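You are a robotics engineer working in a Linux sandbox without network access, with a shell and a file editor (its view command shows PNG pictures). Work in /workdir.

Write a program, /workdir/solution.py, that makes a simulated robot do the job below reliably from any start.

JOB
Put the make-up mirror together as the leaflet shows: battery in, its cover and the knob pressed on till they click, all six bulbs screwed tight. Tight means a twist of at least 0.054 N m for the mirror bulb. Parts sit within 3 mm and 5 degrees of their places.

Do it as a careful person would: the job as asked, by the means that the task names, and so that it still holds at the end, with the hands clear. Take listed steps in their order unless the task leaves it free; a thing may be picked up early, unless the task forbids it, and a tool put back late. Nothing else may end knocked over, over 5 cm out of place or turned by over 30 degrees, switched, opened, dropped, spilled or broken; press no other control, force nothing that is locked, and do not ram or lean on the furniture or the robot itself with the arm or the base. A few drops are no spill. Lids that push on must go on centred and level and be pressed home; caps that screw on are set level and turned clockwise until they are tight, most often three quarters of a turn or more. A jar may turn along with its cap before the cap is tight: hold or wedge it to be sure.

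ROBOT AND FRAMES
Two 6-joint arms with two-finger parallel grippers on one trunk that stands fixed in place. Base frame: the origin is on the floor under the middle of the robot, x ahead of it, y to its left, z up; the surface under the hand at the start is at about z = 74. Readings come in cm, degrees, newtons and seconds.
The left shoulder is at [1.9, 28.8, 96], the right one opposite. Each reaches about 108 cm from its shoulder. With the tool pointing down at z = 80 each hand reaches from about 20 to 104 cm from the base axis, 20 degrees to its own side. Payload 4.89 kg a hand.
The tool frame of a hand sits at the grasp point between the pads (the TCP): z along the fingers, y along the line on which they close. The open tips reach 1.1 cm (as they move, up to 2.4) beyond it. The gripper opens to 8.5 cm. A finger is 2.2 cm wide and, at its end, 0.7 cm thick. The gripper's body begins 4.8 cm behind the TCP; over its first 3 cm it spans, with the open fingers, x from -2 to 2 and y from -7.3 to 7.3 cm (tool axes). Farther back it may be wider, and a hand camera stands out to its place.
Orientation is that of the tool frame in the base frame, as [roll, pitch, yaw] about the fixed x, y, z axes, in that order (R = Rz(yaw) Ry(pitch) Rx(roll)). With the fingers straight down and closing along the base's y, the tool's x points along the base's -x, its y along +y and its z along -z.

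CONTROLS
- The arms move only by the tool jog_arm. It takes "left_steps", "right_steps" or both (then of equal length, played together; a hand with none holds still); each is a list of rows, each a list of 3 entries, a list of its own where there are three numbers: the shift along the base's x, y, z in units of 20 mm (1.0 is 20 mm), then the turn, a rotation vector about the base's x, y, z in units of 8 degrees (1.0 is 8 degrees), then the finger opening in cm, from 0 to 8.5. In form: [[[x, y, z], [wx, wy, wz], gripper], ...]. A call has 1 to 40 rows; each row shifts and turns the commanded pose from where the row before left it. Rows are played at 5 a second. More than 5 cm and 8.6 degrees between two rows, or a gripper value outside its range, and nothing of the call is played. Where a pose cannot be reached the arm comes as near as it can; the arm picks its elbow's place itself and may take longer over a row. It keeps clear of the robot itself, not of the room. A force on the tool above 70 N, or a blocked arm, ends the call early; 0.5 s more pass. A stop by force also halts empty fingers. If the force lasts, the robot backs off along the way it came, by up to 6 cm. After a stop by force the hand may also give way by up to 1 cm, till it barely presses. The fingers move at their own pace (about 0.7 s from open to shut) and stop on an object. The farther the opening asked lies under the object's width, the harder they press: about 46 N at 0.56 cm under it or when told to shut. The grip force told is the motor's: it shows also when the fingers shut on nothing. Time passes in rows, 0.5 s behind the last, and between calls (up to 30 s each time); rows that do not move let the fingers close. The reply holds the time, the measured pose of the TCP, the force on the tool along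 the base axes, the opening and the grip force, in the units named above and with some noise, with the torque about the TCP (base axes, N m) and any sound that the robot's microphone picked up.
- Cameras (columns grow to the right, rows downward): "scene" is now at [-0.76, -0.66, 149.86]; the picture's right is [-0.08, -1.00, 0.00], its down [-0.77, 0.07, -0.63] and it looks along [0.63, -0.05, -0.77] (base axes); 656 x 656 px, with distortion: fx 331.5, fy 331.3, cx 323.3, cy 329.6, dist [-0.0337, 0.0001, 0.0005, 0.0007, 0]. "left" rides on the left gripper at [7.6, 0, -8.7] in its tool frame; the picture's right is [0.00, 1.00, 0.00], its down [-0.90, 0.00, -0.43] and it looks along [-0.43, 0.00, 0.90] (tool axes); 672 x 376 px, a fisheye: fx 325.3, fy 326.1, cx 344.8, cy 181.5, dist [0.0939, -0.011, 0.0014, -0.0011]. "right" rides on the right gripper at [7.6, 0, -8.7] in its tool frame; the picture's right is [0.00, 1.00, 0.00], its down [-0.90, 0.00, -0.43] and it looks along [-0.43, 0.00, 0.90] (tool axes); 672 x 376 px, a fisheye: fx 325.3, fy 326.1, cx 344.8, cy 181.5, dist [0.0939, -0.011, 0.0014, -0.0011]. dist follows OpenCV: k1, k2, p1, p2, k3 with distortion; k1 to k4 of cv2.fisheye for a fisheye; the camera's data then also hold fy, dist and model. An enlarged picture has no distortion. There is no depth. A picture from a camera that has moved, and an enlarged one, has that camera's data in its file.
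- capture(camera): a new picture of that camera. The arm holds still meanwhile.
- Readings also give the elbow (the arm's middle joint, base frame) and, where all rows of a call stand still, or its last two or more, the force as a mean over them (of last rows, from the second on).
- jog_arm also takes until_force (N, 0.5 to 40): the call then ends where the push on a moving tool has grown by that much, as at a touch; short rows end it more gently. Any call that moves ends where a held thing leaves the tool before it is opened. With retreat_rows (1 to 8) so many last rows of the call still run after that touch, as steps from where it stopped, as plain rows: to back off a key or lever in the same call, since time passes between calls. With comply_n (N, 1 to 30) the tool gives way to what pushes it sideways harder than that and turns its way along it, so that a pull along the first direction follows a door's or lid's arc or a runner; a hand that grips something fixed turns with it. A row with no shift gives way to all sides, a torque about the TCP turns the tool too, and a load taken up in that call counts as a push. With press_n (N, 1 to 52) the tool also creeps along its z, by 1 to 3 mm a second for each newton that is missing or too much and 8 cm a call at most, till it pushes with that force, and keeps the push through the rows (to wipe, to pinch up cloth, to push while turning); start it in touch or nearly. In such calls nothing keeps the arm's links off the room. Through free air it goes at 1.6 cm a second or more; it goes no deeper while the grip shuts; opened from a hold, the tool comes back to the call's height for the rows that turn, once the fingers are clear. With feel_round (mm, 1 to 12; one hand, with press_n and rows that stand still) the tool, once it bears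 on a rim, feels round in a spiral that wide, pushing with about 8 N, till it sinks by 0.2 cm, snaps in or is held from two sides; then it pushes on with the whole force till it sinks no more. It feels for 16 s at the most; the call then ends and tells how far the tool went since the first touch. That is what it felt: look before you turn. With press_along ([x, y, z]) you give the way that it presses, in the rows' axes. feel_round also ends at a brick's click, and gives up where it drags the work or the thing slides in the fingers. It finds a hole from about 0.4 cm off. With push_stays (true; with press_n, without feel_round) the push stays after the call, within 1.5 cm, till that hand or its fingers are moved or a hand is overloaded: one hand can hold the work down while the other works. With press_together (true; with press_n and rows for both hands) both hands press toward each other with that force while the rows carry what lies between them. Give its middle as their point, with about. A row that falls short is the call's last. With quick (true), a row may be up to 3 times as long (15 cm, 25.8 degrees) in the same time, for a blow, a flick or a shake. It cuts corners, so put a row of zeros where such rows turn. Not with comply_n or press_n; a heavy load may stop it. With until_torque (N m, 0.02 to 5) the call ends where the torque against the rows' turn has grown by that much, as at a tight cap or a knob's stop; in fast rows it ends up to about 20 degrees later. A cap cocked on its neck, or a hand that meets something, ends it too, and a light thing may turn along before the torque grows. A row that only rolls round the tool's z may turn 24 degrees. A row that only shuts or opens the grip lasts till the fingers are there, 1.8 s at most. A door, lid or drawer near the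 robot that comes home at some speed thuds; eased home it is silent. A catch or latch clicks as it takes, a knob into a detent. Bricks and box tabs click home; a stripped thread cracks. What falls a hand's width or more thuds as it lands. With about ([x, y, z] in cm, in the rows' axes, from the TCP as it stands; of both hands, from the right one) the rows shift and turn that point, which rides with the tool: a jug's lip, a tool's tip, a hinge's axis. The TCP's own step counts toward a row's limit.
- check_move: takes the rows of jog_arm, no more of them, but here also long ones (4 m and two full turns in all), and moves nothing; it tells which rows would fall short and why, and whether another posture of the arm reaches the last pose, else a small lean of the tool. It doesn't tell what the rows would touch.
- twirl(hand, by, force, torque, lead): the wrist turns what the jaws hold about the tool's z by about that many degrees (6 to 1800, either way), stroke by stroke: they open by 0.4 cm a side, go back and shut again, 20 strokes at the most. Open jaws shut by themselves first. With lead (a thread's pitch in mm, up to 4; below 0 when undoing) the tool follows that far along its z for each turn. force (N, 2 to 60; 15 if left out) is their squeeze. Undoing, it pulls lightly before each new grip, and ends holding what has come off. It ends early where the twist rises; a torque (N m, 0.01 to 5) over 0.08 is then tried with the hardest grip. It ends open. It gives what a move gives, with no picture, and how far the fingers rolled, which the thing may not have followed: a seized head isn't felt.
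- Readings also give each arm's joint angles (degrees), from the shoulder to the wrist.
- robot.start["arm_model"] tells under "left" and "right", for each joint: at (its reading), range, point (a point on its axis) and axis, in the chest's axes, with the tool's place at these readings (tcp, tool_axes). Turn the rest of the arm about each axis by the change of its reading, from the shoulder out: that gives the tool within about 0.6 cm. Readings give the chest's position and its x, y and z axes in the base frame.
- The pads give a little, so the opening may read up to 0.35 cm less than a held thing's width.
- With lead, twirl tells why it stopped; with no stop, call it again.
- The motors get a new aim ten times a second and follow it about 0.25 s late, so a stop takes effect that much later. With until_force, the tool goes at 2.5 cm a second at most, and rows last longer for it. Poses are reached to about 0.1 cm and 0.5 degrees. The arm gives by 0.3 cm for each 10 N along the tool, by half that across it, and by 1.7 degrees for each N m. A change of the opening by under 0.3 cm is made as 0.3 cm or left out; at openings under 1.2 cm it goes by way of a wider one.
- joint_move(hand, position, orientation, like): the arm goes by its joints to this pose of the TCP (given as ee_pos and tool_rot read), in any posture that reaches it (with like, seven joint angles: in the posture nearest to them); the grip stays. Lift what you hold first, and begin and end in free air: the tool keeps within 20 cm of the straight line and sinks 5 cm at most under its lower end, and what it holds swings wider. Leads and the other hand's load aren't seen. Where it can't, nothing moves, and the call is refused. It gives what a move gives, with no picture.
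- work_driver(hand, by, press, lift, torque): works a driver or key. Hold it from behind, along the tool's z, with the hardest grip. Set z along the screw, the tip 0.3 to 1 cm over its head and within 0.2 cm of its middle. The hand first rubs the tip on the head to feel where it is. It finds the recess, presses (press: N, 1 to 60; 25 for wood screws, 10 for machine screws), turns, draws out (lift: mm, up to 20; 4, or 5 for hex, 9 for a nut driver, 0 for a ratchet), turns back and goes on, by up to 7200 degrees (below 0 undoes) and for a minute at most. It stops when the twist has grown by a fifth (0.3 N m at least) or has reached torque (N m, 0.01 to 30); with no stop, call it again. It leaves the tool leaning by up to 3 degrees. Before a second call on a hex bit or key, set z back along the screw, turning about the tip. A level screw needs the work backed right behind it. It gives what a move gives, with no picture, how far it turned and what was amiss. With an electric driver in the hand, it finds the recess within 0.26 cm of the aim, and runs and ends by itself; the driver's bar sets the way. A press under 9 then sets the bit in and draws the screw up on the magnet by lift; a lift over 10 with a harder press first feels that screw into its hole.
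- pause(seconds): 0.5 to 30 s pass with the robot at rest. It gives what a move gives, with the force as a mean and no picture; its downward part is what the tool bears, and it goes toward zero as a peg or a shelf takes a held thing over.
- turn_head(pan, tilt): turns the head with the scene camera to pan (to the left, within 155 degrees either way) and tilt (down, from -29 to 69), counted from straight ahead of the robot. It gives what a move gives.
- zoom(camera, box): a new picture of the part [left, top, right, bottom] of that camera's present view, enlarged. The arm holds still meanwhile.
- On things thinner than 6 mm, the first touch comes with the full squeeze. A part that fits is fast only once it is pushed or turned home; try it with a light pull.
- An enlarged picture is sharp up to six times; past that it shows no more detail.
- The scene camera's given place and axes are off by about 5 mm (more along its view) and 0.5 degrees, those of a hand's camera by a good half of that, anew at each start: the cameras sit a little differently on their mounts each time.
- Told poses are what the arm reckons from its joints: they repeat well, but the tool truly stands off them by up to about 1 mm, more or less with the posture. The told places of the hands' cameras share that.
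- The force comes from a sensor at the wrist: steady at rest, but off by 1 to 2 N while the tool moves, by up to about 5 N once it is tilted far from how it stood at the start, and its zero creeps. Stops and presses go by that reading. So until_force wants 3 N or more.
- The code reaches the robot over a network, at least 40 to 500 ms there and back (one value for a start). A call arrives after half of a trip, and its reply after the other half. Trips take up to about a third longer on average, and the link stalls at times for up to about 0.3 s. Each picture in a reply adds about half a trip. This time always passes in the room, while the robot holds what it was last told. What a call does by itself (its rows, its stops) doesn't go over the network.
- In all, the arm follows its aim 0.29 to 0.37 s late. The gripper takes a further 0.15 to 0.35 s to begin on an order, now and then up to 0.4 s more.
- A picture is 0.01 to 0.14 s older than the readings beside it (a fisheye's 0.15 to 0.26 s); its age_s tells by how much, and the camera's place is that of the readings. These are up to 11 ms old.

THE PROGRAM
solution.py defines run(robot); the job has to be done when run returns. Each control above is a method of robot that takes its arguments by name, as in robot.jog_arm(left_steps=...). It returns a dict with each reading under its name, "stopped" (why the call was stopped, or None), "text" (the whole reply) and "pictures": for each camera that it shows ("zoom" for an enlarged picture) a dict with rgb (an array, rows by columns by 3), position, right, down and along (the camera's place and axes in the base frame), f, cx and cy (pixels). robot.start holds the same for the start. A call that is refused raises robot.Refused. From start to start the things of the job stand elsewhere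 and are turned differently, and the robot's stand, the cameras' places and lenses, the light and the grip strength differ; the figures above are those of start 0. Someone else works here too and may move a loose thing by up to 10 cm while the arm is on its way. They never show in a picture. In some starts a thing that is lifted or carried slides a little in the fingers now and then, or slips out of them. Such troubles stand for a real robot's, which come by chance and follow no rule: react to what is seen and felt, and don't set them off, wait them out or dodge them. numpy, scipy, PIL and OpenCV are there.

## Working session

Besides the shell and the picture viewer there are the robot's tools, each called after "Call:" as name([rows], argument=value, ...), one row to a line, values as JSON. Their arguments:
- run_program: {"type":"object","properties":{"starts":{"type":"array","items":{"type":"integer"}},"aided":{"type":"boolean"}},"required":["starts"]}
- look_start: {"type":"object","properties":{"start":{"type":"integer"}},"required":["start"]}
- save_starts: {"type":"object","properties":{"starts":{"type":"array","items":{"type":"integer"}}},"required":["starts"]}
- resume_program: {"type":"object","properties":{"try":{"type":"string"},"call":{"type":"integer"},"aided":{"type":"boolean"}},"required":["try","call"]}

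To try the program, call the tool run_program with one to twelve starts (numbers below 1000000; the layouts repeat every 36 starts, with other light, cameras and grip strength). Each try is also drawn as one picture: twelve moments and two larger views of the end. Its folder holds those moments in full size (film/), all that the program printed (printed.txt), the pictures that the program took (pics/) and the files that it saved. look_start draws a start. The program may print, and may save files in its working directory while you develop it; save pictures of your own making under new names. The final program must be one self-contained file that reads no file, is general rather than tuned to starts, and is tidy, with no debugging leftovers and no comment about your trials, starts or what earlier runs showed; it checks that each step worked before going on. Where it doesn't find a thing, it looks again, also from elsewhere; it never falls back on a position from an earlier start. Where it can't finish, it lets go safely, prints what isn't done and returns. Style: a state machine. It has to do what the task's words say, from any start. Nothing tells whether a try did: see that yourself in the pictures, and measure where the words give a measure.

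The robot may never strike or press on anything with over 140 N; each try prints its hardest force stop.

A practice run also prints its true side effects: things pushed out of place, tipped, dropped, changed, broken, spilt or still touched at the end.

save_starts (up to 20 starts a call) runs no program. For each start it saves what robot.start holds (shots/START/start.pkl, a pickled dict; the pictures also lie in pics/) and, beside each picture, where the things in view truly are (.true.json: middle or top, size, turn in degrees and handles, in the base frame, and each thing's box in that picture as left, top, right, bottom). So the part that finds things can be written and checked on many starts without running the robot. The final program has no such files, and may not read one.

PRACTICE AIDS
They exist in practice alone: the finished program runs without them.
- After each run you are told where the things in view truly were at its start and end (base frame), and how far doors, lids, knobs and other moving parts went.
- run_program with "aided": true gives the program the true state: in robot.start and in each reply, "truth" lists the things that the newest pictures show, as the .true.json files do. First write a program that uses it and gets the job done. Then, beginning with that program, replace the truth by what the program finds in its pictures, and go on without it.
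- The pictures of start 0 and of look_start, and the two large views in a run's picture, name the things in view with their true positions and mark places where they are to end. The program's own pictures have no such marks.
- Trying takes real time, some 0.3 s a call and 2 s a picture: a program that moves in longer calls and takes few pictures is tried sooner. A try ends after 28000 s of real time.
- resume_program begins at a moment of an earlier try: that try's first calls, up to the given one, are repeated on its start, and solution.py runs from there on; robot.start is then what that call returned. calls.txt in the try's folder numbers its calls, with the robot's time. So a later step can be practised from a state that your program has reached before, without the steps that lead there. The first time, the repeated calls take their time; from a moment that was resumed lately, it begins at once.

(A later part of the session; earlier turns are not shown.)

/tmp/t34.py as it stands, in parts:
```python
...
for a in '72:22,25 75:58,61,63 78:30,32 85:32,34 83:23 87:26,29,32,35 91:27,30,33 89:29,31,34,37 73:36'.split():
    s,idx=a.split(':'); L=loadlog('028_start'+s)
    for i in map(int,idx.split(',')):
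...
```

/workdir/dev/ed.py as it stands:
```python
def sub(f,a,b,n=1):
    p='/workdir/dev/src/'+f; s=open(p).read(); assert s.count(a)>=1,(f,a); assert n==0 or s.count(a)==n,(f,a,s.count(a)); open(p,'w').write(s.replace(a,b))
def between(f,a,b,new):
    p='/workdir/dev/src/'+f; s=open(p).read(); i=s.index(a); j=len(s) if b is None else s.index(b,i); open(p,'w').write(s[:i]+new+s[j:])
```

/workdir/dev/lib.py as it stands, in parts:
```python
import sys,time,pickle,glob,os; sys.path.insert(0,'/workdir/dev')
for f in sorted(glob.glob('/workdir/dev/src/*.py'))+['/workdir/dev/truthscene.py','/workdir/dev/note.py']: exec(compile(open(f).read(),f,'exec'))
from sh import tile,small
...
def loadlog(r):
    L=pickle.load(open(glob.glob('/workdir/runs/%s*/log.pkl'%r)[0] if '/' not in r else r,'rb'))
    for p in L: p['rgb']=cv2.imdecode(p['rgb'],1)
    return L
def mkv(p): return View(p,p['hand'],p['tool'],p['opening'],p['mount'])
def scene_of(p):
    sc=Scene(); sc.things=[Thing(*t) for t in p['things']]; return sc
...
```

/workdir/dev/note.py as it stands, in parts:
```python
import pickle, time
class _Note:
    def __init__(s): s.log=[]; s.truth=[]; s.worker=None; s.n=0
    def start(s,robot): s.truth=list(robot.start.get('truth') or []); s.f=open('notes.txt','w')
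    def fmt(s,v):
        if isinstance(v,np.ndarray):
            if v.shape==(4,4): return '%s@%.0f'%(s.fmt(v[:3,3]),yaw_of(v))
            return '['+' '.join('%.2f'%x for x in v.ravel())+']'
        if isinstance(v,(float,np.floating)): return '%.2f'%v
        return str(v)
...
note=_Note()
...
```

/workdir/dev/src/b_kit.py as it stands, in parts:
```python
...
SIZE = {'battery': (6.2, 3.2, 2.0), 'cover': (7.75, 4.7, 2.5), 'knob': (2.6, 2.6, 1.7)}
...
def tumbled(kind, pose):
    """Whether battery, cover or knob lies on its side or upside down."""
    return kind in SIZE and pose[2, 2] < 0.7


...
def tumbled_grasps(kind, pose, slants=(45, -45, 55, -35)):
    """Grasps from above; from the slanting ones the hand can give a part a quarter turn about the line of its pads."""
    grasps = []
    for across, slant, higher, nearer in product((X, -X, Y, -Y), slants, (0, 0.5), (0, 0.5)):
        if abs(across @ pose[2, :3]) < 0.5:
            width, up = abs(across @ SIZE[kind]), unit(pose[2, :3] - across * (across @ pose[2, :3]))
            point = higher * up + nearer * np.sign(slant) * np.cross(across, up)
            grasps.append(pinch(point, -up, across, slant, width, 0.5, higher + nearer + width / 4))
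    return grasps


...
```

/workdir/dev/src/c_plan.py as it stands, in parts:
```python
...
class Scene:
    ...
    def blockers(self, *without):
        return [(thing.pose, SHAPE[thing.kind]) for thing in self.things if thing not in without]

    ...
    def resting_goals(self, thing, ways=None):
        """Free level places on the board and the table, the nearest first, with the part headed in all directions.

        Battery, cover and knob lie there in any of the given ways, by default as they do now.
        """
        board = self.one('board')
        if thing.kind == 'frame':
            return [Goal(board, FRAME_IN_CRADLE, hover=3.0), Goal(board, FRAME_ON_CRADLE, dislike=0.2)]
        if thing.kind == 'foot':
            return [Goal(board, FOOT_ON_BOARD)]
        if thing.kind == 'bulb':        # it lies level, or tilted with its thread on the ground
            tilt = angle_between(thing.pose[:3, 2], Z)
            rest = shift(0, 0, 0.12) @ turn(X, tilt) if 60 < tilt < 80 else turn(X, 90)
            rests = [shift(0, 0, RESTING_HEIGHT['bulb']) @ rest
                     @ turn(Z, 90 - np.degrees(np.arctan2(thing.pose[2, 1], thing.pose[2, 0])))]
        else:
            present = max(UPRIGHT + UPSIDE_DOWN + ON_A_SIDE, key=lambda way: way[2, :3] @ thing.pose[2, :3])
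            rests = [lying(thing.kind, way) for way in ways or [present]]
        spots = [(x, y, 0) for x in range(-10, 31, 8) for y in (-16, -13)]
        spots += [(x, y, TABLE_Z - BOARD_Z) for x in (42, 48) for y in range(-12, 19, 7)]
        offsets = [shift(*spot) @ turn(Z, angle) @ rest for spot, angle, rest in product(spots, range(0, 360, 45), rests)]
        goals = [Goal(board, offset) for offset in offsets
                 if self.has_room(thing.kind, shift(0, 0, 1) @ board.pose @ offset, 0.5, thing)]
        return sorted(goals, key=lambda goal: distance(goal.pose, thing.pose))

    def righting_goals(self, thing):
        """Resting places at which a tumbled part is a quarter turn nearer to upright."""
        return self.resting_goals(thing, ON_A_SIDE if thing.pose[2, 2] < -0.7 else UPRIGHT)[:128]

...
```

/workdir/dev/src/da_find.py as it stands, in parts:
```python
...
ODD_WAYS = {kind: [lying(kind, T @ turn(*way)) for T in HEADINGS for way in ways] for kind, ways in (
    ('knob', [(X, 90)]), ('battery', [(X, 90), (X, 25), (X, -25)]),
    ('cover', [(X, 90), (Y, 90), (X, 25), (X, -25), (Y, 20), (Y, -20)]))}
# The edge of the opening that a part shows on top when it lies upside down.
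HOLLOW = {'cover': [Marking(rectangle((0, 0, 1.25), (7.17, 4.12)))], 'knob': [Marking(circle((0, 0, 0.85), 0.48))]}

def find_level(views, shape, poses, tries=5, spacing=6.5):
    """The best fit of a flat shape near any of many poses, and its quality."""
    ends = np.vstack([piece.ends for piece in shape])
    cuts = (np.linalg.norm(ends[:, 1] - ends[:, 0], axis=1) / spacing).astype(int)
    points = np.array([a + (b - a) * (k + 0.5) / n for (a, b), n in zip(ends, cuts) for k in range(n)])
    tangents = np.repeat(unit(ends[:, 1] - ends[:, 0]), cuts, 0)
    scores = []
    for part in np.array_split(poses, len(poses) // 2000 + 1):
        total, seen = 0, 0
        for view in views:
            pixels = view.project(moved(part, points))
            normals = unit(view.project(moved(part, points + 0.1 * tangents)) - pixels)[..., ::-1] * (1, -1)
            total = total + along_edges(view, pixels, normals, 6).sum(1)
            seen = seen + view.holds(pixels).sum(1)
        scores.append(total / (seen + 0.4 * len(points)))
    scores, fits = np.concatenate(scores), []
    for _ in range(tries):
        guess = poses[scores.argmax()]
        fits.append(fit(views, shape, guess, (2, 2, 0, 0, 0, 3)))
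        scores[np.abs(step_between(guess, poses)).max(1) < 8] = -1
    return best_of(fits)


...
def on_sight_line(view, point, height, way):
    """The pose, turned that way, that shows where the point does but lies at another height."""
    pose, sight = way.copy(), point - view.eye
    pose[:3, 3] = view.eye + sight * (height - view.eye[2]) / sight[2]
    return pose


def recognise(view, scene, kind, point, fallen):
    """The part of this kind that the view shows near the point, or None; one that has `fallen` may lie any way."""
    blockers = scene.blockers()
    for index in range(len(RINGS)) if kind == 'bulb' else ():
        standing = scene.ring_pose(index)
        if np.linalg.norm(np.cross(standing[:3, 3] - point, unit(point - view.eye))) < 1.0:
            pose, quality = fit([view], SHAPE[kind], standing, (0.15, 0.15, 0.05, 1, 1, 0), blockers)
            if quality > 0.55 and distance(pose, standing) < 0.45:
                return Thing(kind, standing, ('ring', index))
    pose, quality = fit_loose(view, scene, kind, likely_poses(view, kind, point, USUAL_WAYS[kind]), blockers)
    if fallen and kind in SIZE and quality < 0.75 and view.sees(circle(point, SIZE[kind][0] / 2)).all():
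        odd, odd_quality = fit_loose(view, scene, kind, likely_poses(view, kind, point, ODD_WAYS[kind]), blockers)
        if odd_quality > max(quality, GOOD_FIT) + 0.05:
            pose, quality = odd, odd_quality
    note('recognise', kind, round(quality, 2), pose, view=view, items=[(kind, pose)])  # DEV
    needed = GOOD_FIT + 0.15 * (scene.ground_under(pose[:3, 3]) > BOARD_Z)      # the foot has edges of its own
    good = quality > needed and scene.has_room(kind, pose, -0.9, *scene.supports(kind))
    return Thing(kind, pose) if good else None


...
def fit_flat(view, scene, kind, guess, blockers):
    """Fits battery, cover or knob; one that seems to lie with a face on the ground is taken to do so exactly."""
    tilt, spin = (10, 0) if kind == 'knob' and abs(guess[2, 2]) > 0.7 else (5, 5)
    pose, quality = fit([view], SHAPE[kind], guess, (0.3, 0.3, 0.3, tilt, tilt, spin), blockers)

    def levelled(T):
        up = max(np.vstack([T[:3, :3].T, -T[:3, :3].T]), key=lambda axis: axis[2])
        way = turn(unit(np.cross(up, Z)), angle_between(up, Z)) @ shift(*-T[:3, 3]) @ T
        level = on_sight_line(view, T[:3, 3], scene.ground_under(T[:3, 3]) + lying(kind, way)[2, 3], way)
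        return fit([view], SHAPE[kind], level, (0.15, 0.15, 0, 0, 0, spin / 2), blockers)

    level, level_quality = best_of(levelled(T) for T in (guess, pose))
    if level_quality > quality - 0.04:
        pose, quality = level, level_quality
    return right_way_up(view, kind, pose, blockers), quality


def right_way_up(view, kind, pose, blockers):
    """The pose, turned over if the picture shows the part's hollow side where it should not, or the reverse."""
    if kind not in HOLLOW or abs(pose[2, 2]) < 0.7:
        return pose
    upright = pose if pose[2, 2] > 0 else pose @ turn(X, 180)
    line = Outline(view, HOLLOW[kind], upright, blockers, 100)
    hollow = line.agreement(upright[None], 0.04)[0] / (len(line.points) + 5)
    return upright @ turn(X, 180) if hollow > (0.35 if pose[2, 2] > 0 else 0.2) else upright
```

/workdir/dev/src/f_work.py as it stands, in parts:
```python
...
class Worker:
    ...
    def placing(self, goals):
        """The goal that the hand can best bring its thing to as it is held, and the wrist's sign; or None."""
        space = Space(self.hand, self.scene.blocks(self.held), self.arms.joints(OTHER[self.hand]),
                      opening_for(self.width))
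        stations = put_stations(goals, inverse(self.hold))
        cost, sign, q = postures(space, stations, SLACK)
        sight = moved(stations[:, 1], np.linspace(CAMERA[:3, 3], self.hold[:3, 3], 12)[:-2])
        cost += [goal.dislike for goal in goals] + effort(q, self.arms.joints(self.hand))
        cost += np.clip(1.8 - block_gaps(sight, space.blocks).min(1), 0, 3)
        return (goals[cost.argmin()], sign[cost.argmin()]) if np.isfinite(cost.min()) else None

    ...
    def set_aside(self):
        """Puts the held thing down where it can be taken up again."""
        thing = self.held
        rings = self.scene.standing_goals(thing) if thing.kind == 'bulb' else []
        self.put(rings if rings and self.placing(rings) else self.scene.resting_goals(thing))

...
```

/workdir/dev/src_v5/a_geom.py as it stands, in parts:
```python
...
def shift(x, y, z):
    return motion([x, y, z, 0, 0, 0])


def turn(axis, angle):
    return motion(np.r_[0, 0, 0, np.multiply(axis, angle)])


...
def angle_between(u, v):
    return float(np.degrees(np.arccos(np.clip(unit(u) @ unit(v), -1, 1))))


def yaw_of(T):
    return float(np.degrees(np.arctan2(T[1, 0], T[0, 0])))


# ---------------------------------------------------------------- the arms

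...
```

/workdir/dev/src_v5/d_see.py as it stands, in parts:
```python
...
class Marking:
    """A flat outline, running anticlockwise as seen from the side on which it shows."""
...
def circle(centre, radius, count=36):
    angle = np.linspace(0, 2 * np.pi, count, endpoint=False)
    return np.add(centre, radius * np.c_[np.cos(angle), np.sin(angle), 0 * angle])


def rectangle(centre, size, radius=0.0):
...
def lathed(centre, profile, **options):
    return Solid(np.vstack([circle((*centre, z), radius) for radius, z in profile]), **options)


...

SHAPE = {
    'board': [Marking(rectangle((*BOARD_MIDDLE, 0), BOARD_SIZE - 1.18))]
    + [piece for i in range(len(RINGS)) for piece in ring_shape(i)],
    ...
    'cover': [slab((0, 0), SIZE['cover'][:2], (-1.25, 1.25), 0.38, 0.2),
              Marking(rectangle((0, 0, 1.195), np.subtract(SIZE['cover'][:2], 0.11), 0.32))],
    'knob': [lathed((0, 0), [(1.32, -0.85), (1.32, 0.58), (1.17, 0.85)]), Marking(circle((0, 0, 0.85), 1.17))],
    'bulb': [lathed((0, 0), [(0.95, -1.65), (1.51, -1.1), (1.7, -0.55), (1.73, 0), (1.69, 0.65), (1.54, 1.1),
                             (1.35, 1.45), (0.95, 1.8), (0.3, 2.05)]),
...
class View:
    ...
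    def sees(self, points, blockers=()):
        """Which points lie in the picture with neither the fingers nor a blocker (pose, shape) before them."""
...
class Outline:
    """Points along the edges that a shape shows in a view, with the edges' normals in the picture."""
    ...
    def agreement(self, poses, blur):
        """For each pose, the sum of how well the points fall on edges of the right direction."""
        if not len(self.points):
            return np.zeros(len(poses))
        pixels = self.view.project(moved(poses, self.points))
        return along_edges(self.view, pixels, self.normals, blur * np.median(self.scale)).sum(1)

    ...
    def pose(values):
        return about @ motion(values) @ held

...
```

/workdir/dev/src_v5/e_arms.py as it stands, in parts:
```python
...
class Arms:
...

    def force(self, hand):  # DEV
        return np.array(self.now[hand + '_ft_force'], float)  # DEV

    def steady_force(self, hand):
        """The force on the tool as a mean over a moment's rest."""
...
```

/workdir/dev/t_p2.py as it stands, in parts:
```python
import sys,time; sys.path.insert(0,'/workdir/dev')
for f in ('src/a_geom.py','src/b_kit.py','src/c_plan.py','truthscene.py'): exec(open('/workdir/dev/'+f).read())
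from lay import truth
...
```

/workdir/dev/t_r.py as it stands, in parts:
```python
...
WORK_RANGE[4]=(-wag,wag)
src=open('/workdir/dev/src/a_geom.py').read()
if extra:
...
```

View /workdir/v1.png

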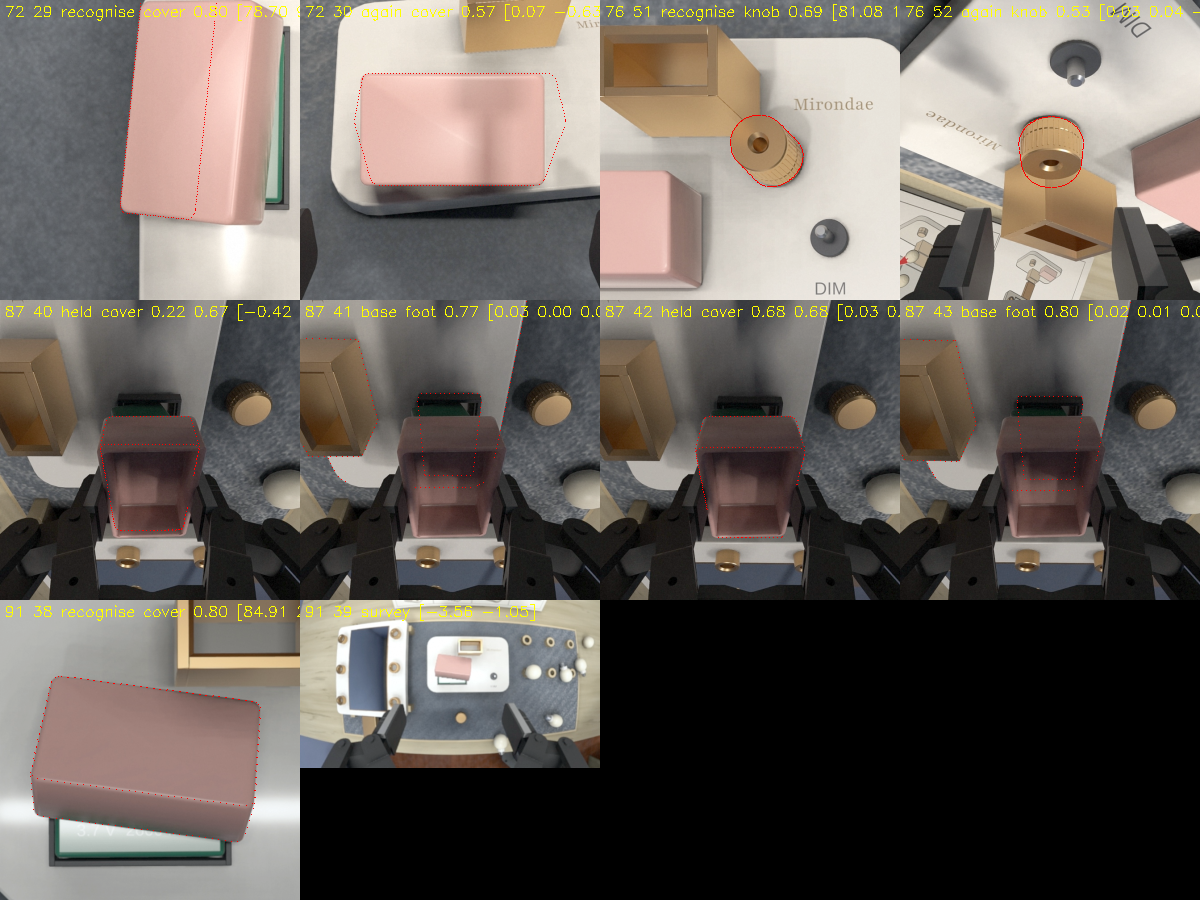

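```bash
cd /workdir; python - <<'E'
exec(open('/workdir/dev/ed.py').read())
sub('d_see.py',"""np.subtract(SIZE['cover'][:2], 0.11), 0.32))],
    'knob': [lathed((0, 0), [(1.32, -0.85), (1.32, 0.58), (1.17, 0.85)]), Marking(circle((0, 0, 0.85), 1.17))],
""","""np.subtract(SIZE['cover'][:2], 0.11), 0.32)), HOLLOW['cover']],
    'knob': [lathed((0, 0), [(1.32, -0.85), (1.32, 0.58), (1.17, 0.85)]), Marking(circle((0, 0, 0.85), 1.17)),
             HOLLOW['knob']],
""")
sub('d_see.py',"""SHAPE = {
""","""# The edge of the opening in a part's underside.
HOLLOW = {'cover': Marking(rectangle((0, 0, -1.25), (7.17, 4.12))[::-1]),
          'knob': Marking(circle((0, 0, -0.85), 0.48)[::-1])}
SHAPE = {
""")
between('da_find.py',"# The edge of the opening","\n\ndef find_level","")
sub('da_find.py',"""    ('knob', [(X, 90)]), ('battery', [(X, 90), (X, 25), (X, -25)]),
    ('cover', [(X, 90), (Y, 90), (X, 25), (X, -25), (Y, 20), (Y, -20)]))}""","""    ('knob', [(X, 90), (X, 180)]), ('battery', [(X, 90), (X, 25), (X, -25)]),
    ('cover', [(X, angle) for angle in (25, -25, 90, 160, -160)] + [(Y, angle) for angle in (20, -20, 90)]))}""")
between('da_find.py',"    upright = pose if pose[2, 2] > 0",None,'''    upturned = pose if pose[2, 2] < 0 else pose @ turn(X, 180)
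    line = Outline(view, [HOLLOW[kind]], upturned, blockers, 100)
    hollow = line.agreement(upturned[None], 0.04)[0] / (len(line.points) + 5)
    return upturned if hollow > (0.35 if pose[2, 2] > 0 else 0.2) else upturned @ turn(X, 180)
''')
sub('da_find.py',"view.sees(circle(point, SIZE[kind][0] / 2)).all()","view.sees(circle(point, 0.6 * SIZE[kind][0])).all()")
sub('b_kit.py',"width, 0.5, higher + nearer + width / 4))","width, 0.6, 3 * (higher + nearer) + width / 4))")
E
dev/build.sh; sed -i "s/for a in '72:22,25.*'.split():/for a in '028_72:22 028_75:58,61 028_78:30 028_85:32,34 028_83:23 028_87:26 028_91:27 028_89:29 029_76:51,58 029_87:32 029_91:38 029_72:29'.split():/; s/L=loadlog('028_start'+s)/L=loadlog(s.replace('_','_start'))/" /tmp/t34.py; python /tmp/t34.py | sed 's/np.float64//g'; sed -n 1,25p dev/src/da_find.py
```

```text
2340 solution.py
028_72 22 cover 0.88 True err [-0.06  0.12  0.05] tilt 180 180 1.1s ('right', (1.88), (4.7), None, (0.0), 35, 0.9)
028_75 58 knob 0.83 True err [-0.15  0.06  0.11] tilt 90 94 1.4s ('left', (5.68), (2.6), None, (1.0), 35, 0.5)
028_75 61 knob 0.84 True err [-0.14  0.06  0.  ] tilt 90 90 1.3s ('left', (5.55), (2.6), None, (1.0), 35, 0.5)
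028_78 30 knob 0.75 True err [0.08 0.04 0.  ] tilt 90 90 1.5s ('left', (1.75), (2.6), None, (0.0), 35, 3.9)
028_85 32 knob 0.89 True err [ 0.    0.06 -0.35] tilt 180 176 1.3s ('left', (5.34), (2.6), None, (0.0), 35, 0.7)
028_85 34 knob 0.86 True err [0.02 0.09 0.05] tilt 180 180 1.4s ('left', (3.86), (2.6), None, (0.0), 45, 0.8)
028_83 23 cover 0.64 True err [-0.2   0.12 -0.34] tilt 27 13 2.7s ('left', (0.68), 4.7, 'seat', (1.0), 15, 0.0)
028_87 26 cover 0.77 True err [-0.17  0.09 -0.07] tilt 26 26 2.6s ('left', (1.27), (7.75), None, (1.0), 6, 0.3)
028_91 27 cover 0.75 True err [-0.11 -0.03 -0.23] tilt 27 27 2.4s ('right', (1.26), (7.75), None, (1.0), 15, 0.3)
028_89 29 knob 0.8 True err [ 0.03 -0.05  0.  ] tilt 90 90 1.5s ('right', (3.77), (2.6), None, (1.0), 35, 1.2)
029_76 51 knob 0.7 True err [-0.01  0.07  0.05] tilt 180 180 1.4s ('right', (3.79), (2.6), None, (0.0), 55, 0.8)
029_76 58 knob 0.75 True err [ 0.09  0.09 -0.65] tilt 180 179 1.2s None
029_87 32 cover 0.78 True err [ 0.13  0.16 -1.5 ] tilt 161 166 1.2s None
029_91 38 cover 0.8 True err [-0.09 -0.09 -0.06] tilt 30 30 2.5s None
029_72 29 cover 0.79 True err [-0.6   0.89  0.15] tilt 29 90 2.4s ('left', (2.03), (7.75), None, (0.0), 55, 3.1)


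# ---------------------------------------------------------------- finding things

COUNT = {'cover': 1, 'battery': 1, 'bulb': 6, 'knob': 1}
GOOD_FIT = 0.45
TOP_EDGES = {'foot': [rectangle((0, 0, 0), FOOT_SIZE, 2.25)],
             'frame': [rectangle((0, 0, 0.9), (20, 23), 1.2), rectangle((0, 0, 0.9), (11.2, 20.4))]}
KIT_OUTLINE = [Marking(rectangle((*BOARD_MIDDLE, 0), BOARD_SIZE - 1.0))] + [
    Marking(moved(pose, edge)) for kind, pose in (('foot', FOOT_ON_BOARD), ('frame', FRAME_IN_CRADLE))
    for edge in TOP_EDGES[kind]]
HEADINGS = [turn(Z, yaw) for yaw in range(0, 180, 12)]
USUAL_WAYS = {'bulb': [shift(0, 0, RESTING_HEIGHT['bulb']) @ turn(Z, yaw) @ turn(X, tilt)
                       for yaw in range(0, 360, 15) for tilt in (70, 90)],
              'knob': [lying('knob', np.eye(4))],
              **{kind: [lying(kind, T) for T in HEADINGS] for kind in ('battery', 'cover')}}
ODD_WAYS = {kind: [lying(kind, T @ turn(*way)) for T in HEADINGS for way in ways] for kind, ways in (
    ('knob', [(X, 90), (X, 180)]), ('battery', [(X, 90), (X, 25), (X, -25)]),
    ('cover', [(X, angle) for angle in (25, -25, 90, 160, -160)] + [(Y, angle) for angle in (20, -20, 90)]))}


def find_level(views, shape, poses, tries=5, spacing=6.5):
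    """The best fit of a flat shape near any of many poses, and its quality."""
    ends = np.vstack([piece.ends for piece in shape])
    cuts = (np.linalg.norm(ends[:, 1] - ends[:, 0], axis=1) / spacing).astype(int)
```

```bash
cd /workdir; python - <<'E'
exec(open('/workdir/dev/ed.py').read())
sub('da_find.py',"""        pose, quality = level, level_quality
    return right""","""        pose, quality = level, level_quality
    elif pose[2, 3] < level[2, 3]:      # it cannot lie below the ground
        pose = on_sight_line(view, pose[:3, 3], level[2, 3], pose)
    return right""")
E
dev/build.sh;  python /tmp/t34.py | sed 's/np.float64//g' | grep "029\|_85"
cat > /tmp/t38.py <<'E'
exec(open('/workdir/dev/lib.py').read())
import re
part=int(sys.argv[1]); n=0
for r in sorted(glob.glob('/workdir/runs/02[037]_*'))[part::2]:
    try: L=loadlog(r+'/log.pkl')
    except Exception: continue
    for i,p in enumerate(L):
        m=re.match(r'(recognise|again) (cover|knob|battery) ([-\d.]+).*err \[([^\]]*)\] tilt (\d+)/(\d+)',p['tag'])
        if not m or float(m[3])<.45 or 'things' not in p: continue
        kind,T=p['items'][0]; v=mkv(p); sc=scene_of(p); err=np.array(m[4].split(),float)
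        if np.linalg.norm(err)>2: continue
        sc.things=[t for t in sc.things if t.kind!=kind]
        P,q=fit_flat(v,sc,kind,T,sc.blockers()); e=P[:3,3]-T[:3,3]+err; n+=1
        if np.linalg.norm(e)>0.4 or P[2,2]<0.7 or int(m[5])>3: print(r[-12:],i,m[1],kind,m[3],round(q,2),err,e,m[5],round(angle_between(P[:3,2],Z)))
print(n)
E
(python /tmp/t38.py 0 > /tmp/o0 & python /tmp/t38.py 1 > /tmp/o1; wait); cat /tmp/o0 /tmp/o1
```

```text
2342 solution.py
028_85 32 knob 0.89 True err [0.05 0.01 0.05] tilt 180 176 1.4s ('left', (4.47), (2.6), None, (0.0), 45, 0.9)
028_85 34 knob 0.86 True err [0.02 0.09 0.05] tilt 180 180 1.3s ('left', (3.86), (2.6), None, (0.0), 45, 0.8)
029_76 51 knob 0.7 True err [-0.01  0.07  0.05] tilt 180 180 1.5s ('right', (3.79), (2.6), None, (0.0), 55, 0.9)
029_76 58 knob 0.75 True err [0.13 0.12 0.05] tilt 180 179 1.6s ('left', (3.82), (2.6), None, (0.0), 45, 1.0)
029_87 32 cover 0.78 True err [ 0.12  0.15 -1.15] tilt 161 166 1.4s ('left', (3.96), (4.7), None, (-1.0), 0, 1.4)
029_91 38 cover 0.8 True err [-0.09 -0.09 -0.06] tilt 30 30 2.8s None
029_72 29 cover 0.79 True err [-0.6   0.89  0.15] tilt 29 90 2.9s ('left', (2.03), (7.75), None, (0.0), 55, 3.6)
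/020_start10 1 recognise cover 0.45 0.43 [-0.55 -0.67 -0.84] [-0.4  -0.58 -0.65] 10 14
/020_start10 3 recognise battery 0.47 0.52 [ 0.37 -0.97  0.31] [ 0.52 -1.28  0.24] 0 18
/020_start10 12 recognise cover 0.64 0.62 [-0.02  0.2  -0.04] [-0.01  0.2  -0.01] 10 9
/020_start10 19 again cover 0.83 0.82 [ 0.11  0.04 -0.02] [ 0.11  0.04 -0.02] 10 10
/020_start49 16 recognise knob 0.78 0.77 [-0.3  -0.23 -0.75] [-0.3  -0.23 -0.75] 0 0
s/020_start7 1 recognise cover 0.71 0.67 [-0.2   0.06 -0.08] [-0.2   0.09 -0.05] 7 8
s/020_start7 2 recognise battery 0.88 0.85 [-0.16  0.12  0.02] [-0.08  0.08  0.21] 12 12
s/020_start7 19 again battery 0.91 0.9 [-0.06 -0.    0.06] [-0.06  0.    0.07] 12 11
s/020_start7 23 again cover 0.77 0.74 [-0.02  0.07  0.04] [-0.02  0.07  0.04] 7 8
/023_start47 1 recognise cover 0.47 0.45 [ 1.46 -0.72 -1.14] [ 1.57 -0.33 -0.65] 10 12
/023_start47 16 recognise cover 0.82 0.81 [ 0.04 -0.01 -0.05] [ 0.04 -0.01 -0.03] 10 9
/023_start47 17 again cover 0.82 0.81 [ 0.   -0.03  0.05] [ 0.   -0.03  0.05] 10 11
027_start121 13 recognise knob 0.80 0.78 [-0.28 -0.21 -0.75] [-0.28 -0.21 -0.75] 0 0
/027_start36 10 recognise knob 0.67 0.74 [-0.25  0.29 -0.37] [-0.27  0.31 -0.36] 28 28
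/027_start36 21 again knob 0.85 0.84 [ 0.21  0.03 -0.11] [ 0.22  0.02 -0.12] 27 27
/027_start40 9 recognise knob 0.66 0.65 [-0.3   0.1  -0.39] [-0.27  0.08 -0.31] 27 19
/027_start40 20 again knob 0.70 0.74 [ 0.15  0.   -0.05] [ 0.3  -0.1  -0.09] 27 37
/027_start46 1 recognise cover 0.51 0.58 [-0.66 -0.28 -0.97] [-0.46 -0.1  -0.65] 10 8
/027_start46 17 again cover 0.85 0.83 [ 0.1   0.03 -0.03] [ 0.1   0.03 -0.  ] 10 10
/027_start52 1 recognise cover 0.58 0.69 [-0.29 -0.32 -0.36] [-0.25 -0.14 -0.15] 8 7
/027_start52 21 again cover 0.84 0.83 [-0.12 -0.08 -0.01] [-0.12 -0.08 -0.01] 8 8
/027_start77 2 recognise battery 0.81 0.8 [-0.37  0.22 -0.64] [-0.35  0.21 -0.61] 13 14
/027_start77 16 again battery 0.90 0.9 [-0.03  0.04  0.09] [-0.05  0.02  0.21] 13 14
112
/020_start12 14 recognise knob 0.66 0.76 [-0.63 -0.36 -0.62] [-0.55 -0.25 -0.48] 32 32
/020_start12 23 again knob 0.79 0.78 [ 0.06  0.21 -0.2 ] [ 0.06  0.2  -0.18] 32 32
/020_start41 12 recognise battery 0.86 0.87 [-0.43  0.06 -0.45] [0.03 0.28 0.08] 13 13
/020_start41 14 again battery 0.92 0.91 [0.09 0.06 0.07] [0.09 0.05 0.1 ] 13 12
/020_start47 14 recognise cover 0.70 0.68 [-0.27 -0.   -0.12] [-0.2   0.04 -0.03] 10 10
/020_start47 19 again cover 0.82 0.81 [-0.03 -0.01  0.03] [-0.03 -0.01  0.03] 10 11
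/020_start55 1 recognise cover 0.71 0.68 [-0.3   0.13 -0.14] [-0.27  0.16 -0.09] 7 7
/020_start55 20 again cover 0.81 0.79 [ 0.    0.05 -0.04] [-0.    0.05 -0.04] 7 7
s/020_start9 10 recognise cover 0.72 0.7 [-0.15 -0.16 -0.1 ] [-0.17 -0.15 -0.08] 6 7
s/020_start9 19 again cover 0.79 0.8 [-0.04  0.09  0.06] [-0.05  0.1  -0.  ] 6 6
/023_start16 2 recognise cover 0.68 0.65 [-0.15 -0.13 -0.14] [-0.15 -0.14 -0.17] 8 7
/023_start16 22 again cover 0.85 0.84 [ 0.09 -0.06  0.01] [ 0.09 -0.06  0.02] 8 8
/023_start37 10 recognise cover 0.46 0.58 [-1.4   1.35  0.05] [-0.34  0.43  0.05] 0 0
/023_start45 10 recognise cover 0.72 0.7 [-0.1  -0.13 -0.1 ] [-0.12 -0.12 -0.06] 6 6
/023_start45 19 again cover 0.78 0.76 [-0.08  0.08  0.11] [-0.08  0.08  0.12] 6 5
/027_start43 1 recognise cover 0.73 0.7 [-0.14  0.06 -0.05] [-0.14  0.09 -0.01] 7 7
/027_start43 2 recognise battery 0.89 0.86 [-0.13  0.1   0.  ] [-0.05  0.07  0.16] 12 12
/027_start43 17 again battery 0.89 0.88 [-0.07  0.13  0.06] [-0.08  0.13  0.08] 12 12
/027_start43 21 again cover 0.79 0.79 [-0.04  0.07  0.03] [-0.04  0.07  0.02] 7 8
/027_start48 14 recognise knob 0.81 0.8 [-0.56 -0.21 -0.46] [-0.55 -0.2  -0.45] 32 32
/027_start48 23 again knob 0.64 0.66 [ 0.13 -0.15 -0.06] [ 0.17 -0.18 -0.11] 32 38
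/027_start91 1 recognise cover 0.67 0.64 [-0.26 -0.01 -0.06] [-0.23  0.01 -0.03] 7 7
/027_start91 24 again cover 0.80 0.78 [-0.01 -0.06 -0.04] [-0.01 -0.07 -0.03] 7 7
113
```

```bash
cd /workdir; python - <<'E'
exec(open('/workdir/dev/ed.py').read())
sub('da_find.py',"""    elif pose[2, 3] < level[2, 3]:      # it cannot lie below the ground
        pose = on_sight_line(view, pose[:3, 3], level[2, 3], pose)""","""    elif pose[2, 3] < level[2, 3] - 0.25:       # it cannot lie below the ground
        pose = on_sight_line(view, pose[:3, 3], level[2, 3] - 0.1, pose)""")
sub('da_find.py',"abs(guess[2, 2]) > 0.7","abs(guess[2, 2]) > 0.5")
sub('da_find.py',"abs(pose[2, 2]) < 0.7","abs(pose[2, 2]) < 0.5")
sub('b_kit.py',"pose[2, 2] < 0.7","pose[2, 2] < 0.5")
sub('c_plan.py',"thing.pose[2, 2] < -0.7","thing.pose[2, 2] < -0.5")
E
dev/build.sh final; grep -n "note\|DEV\|truth" solution.py; awk 'length>120{print FILENAME": "FNR": "length}' solution.py; python - <<'E'
import ast,re
src=open('/workdir/solution.py').read(); t=ast.parse(src)
defs=set()
for n in ast.walk(t):
    if isinstance(n,(ast.FunctionDef,ast.ClassDef)): defs.add(n.name)
for n in t.body:
    if isinstance(n,ast.Assign):
        for x in ast.walk(n.targets[0]):
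            if isinstance(x,ast.Name): defs.add(x.id)
    if isinstance(n,(ast.Import,ast.ImportFrom)):
        for a in n.names: defs.add(a.asname or a.name)
for d in sorted(defs):
    if len(re.findall(r'\b%s\b'%re.escape(d),src))<2: print('unused',d)
# unused locals
for f in ast.walk(t):
    if isinstance(f,ast.FunctionDef):
        st={x.id for x in ast.walk(f) if isinstance(x,ast.Name) and isinstance(x.ctx,ast.Store)}|{a.arg for a in f.args.args}
        ld={x.id for x in ast.walk(f) if isinstance(x,ast.Name) and isinstance(x.ctx,ast.Load)}
        u=st-ld-{'_','self'}
        if u: print(f.name,u)
print(re.findall(r'\n\n\n +\S.*',src)); print(re.findall(r'\n\n\n\n.*',src))
E
tail -8 solution.py
```

```text
2259 solution.py
solution.py: 729: 122
unused __post_init__
unused yaw_of
hides {'eye'}
['\n\n\n    def steady_force(self, hand):']
[]
        handy = {bulb: [ring for ring in scene.free_rings(bulb) if lifting(bulb, ring)] for bulb in spare}
        if not self.move_one_of(spare, lambda bulb: scene.ring_goals(handy[bulb])):
            raise self.worker.lose(spare[0], 'cannot be reached')
        return False


def run(robot):
    Job(robot).run()
```

```bash
cd /workdir; python - <<'E'
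exec(open('/workdir/dev/ed.py').read())
sub('a_geom.py','''def yaw_of(T):
    return float(np.degrees(np.arctan2(T[1, 0], T[0, 0])))


''','')
sub('e_arms.py','''    def force(self, hand):  # DEV
        return np.array(self.now[hand + '_ft_force'], float)  # DEV

''','')
s=open('dev/note.py').read()
s=s.replace("class _Note:","def yaw_of(T): return float(np.degrees(np.arctan2(T[1, 0], T[0, 0])))\nArms.force=lambda self,hand: np.array(self.now[hand + '_ft_force'], float)\nclass _Note:")
open('dev/note.py','w').write(s)
sub('c_plan.py',"""        offsets = [shift(*spot) @ turn(Z, angle) @ rest for spot, angle, rest in product(spots, range(0, 360, 45), rests)]
""","""        offsets = [shift(*spot) @ turn(Z, angle) @ rest
                   for spot, angle, rest in product(spots, range(0, 360, 45), rests)]
""")
sub('f_work.py',"""and the wrist's sign; or None.\"\"\"
""","""and the wrist's sign; or None.\"\"\"
        if not goals:
            return None
""")
sub('f_work.py',"rings if rings and self.placing(rings)","rings if self.placing(rings)")
E
grep -n "yaw_of" dev/truthscene.py dev/lib.py | head -3; dev/build.sh final; sed -n 110,150p dev/src/a_geom.py; sed -n 285,356p dev/src/a_geom.py
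```

```text
2257 solution.py
    shoulder = np.broadcast_to(SHOULDER[hand], ahead.shape)
    elbow = shoulder + UPPER_ARM * in_plane(ahead, lift)
    wrist = elbow + FOREARM * in_plane(ahead, lift + bend)
    link = in_plane(ahead, pitch)
    knee = wrist + WRIST_OFFSET * across
    centre = knee + WRIST_LINK * link
    z = np.cos(wag)[:, None] * across + np.sin(wag)[:, None] * in_plane(ahead, pitch + np.pi / 2)
    x = -np.cos(roll)[:, None] * link - SIDE[hand] * np.sin(roll)[:, None] * np.cross(z, link)
    T = np.zeros((len(z), 4, 4))
    T[:, :3] = np.stack([x, np.cross(z, x), z, centre + TOOL_LENGTH * z], -1)
    T[:, 3, 3] = 1
    links = [(shoulder - 12 * Z, shoulder + 2 * Z),
             (shoulder + 3.8 * across, shoulder + 15.8 * across),
             (shoulder + 13.8 * across, elbow + 13.8 * across),
             (elbow + 2.7 * across, elbow + 14.7 * across),
             (elbow + 0.7 * across, wrist + 0.7 * across),
             (wrist - 1.3 * across, wrist + 12.7 * across),
             (knee - link, centre + link),
             (centre - 2.7 * z, centre + 9 * z)]
    return T, links


def backward(hand, T, wrist_sign):
    """Joint angles for many tool poses with the wrist bent one way; NaN where out of reach."""
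    T = np.reshape(T, (-1, 4, 4))
    z = T[:, :3, 2]
    centre = T[:, :3, 3] - TOOL_LENGTH * z - SHOULDER[hand]
    with np.errstate(invalid='ignore'):
        swing = (np.arctan2(SIDE[hand] * centre[:, 1], centre[:, 0])
                 - np.arcsin(WRIST_OFFSET / np.hypot(centre[:, 0], centre[:, 1])))
        ahead, across = arm_axes(hand, swing)
        wag = wrist_sign * np.arccos(np.clip((z * across).sum(1), -1, 1))
        pitch = np.arctan2(wrist_sign * (z * ahead).sum(1), wrist_sign * z[:, 2]) - np.pi / 2
        out = (centre * ahead).sum(1) - WRIST_LINK * np.sin(pitch)
        up = centre[:, 2] - WRIST_LINK * np.cos(pitch)
        bend = np.arccos((out ** 2 + up ** 2 - UPPER_ARM ** 2 - FOREARM ** 2) / (2 * UPPER_ARM * FOREARM))
    lift = np.arctan2(out, up) - np.arctan2(FOREARM * np.sin(bend), UPPER_ARM + FOREARM * np.cos(bend))
    link = in_plane(ahead, pitch)
    x = T[:, :3, 0]
    roll = np.arctan2(-SIDE[hand] * (x * np.cross(z, link)).sum(1), -(x * link).sum(1))
    q = np.degrees(np.stack([swing, lift, bend, lift + bend + np.pi / 2 - pitch, wag, roll], -1))
        ends = np.array([start, goal])
        end_room = np.minimum(self.gaps(ends) - 0.15, 1.0)
        if end_room[1] < -0.6:
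            return None
        if self.line_is_free(start, goal, end_room):
            return ends
        rng = np.random.default_rng(0)
        for spread in (12, 28, 50):
            nodes = np.vstack([ends, self.waypoints(ends, spread, rng)])
            room = np.r_[end_room, np.ones(len(nodes) - 2)]
            tcp = forward(self.hand, nodes)[0][:, :3, 3]
            cost = (np.linalg.norm((nodes[:, None] - nodes) * [1, 1, 1, 0.5, 0.5, 0.3], axis=-1)
                    + np.linalg.norm(tcp[:, None] - tcp, axis=-1) + 4)
            known = set()
            for _ in range(400):
                length, before = dijkstra(cost, indices=1, return_predecessors=True)
                if not np.isfinite(length[0]):
                    break
                chain = [0]
                while chain[-1] != 1:
                    chain.append(before[chain[-1]])
                for i, j in zip(chain, chain[1:]):
                    if (i, j) not in known and not self.line_is_free(nodes[i], nodes[j], room[[i, j]]):
                        cost[i, j] = cost[j, i] = np.inf
                        break
                    known.add((i, j))
                else:
                    return nodes[chain]
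        return None

    def way_out(self, q, narrower):
        """The nearest joint angles above, behind or beside these that are free in a narrower space too, or None."""
        T = forward(self.hand, q)[0][0]
        homeward = unit((SHOULDER[self.hand] - T[:3, 3]) * (1, 1, 0))
        ways = sorted(product((0, 2, 4, 7, 11), (0, 3, 6), (0, 0.7), (0, 3.5, -3.5)),
                      key=lambda way: way[0] * (1 + way[2]) + way[1] + 3 * abs(way[3]))
        tools = np.array([shift(*(up * (Z + home * homeward))) @ T @ shift(aside, 0, -back)
                          for up, back, home, aside in ways])
        nodes = np.vstack([q, backward(self.hand, tools[1:], np.sign(q[4]))])
        nodes = nodes[workable(nodes)]
        nodes = nodes[np.abs(nodes - q).max(1) < 45]
        room = np.array([min(self.gaps(q)[0] - 0.15, 0.3), 0.3])
        gaps = narrower.gaps(nodes) if len(nodes) else np.zeros(0)
        clear = [*nodes[gaps > 1.15], *nodes[(gaps > 0.3) & (gaps <= 1.15)]]
        return next((node for node in clear if self.line_is_free(q, node, room, 0.35)), None)

    def waypoints(self, ends, spread, rng):
        """Free postures above and behind the two ends, and around the line between them."""
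        found = [PARKS[0]]
        for q, T in zip(ends, forward(self.hand, ends)[0]):
            near = [shift(0, 0, up) @ T @ shift(0, 0, -back) for up in (0, 4, 10, 22) for back in (0, 5, 12)]
            found += list(backward(self.hand, np.array(near[1:]), np.sign(q[4])))
        share = rng.uniform(0, 1, (120, 1)) + rng.normal(0, spread / 100, (120, 6))
        around = ends[0] + np.clip(share, 0, 1) * (ends[1] - ends[0])
        around += rng.normal(0, spread, (120, 6)) * [0.6, 0.5, 0.6, 1, 1, 1] - [0, spread / 3, 0, 0, 0, 0]
        nodes = np.vstack([found, around])
        nodes = nodes[workable(nodes)]
        nodes = nodes[np.abs(nodes[:, 4]) > 16]
        return nodes[self.gaps(nodes) > 1.2][:70]

    def line_is_free(self, a, b, end_room, most=1.0):
        travel = np.abs(b - a) @ [1.5, 1.4, 1.0, 0.5, 0.4, 0.25]
        share = np.linspace(0, 1, int(travel / 2.0) + 3)
        # The room asked for grows from what the ends have to `most`.
        wanted = np.minimum(np.minimum(end_room[0] + 0.08 * travel * share,
                                       end_room[1] + 0.08 * travel * (1 - share)), most)
        q = a + share[:, None] * (b - a)
        return all((self.gaps(q[part]) >= wanted[part]).all() for part in (slice(2, None, 5), slice(None)))
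```

```bash
cd /workdir && wc -l solution.py && python -m py_compile solution.py && echo ok && grep -n "note\|truth\|DEV" solution.py | head; ls runs | tail -5
```

```text
2257 solution.py
ok
029_start83
029_start85
029_start87
029_start89
029_start91
```

```bash
cd /workdir && cp solution.py dev/final_v1.py && md5sum solution.py
```

```text
0d13cd6c5509d115565f4cad76f425ed  solution.py
```

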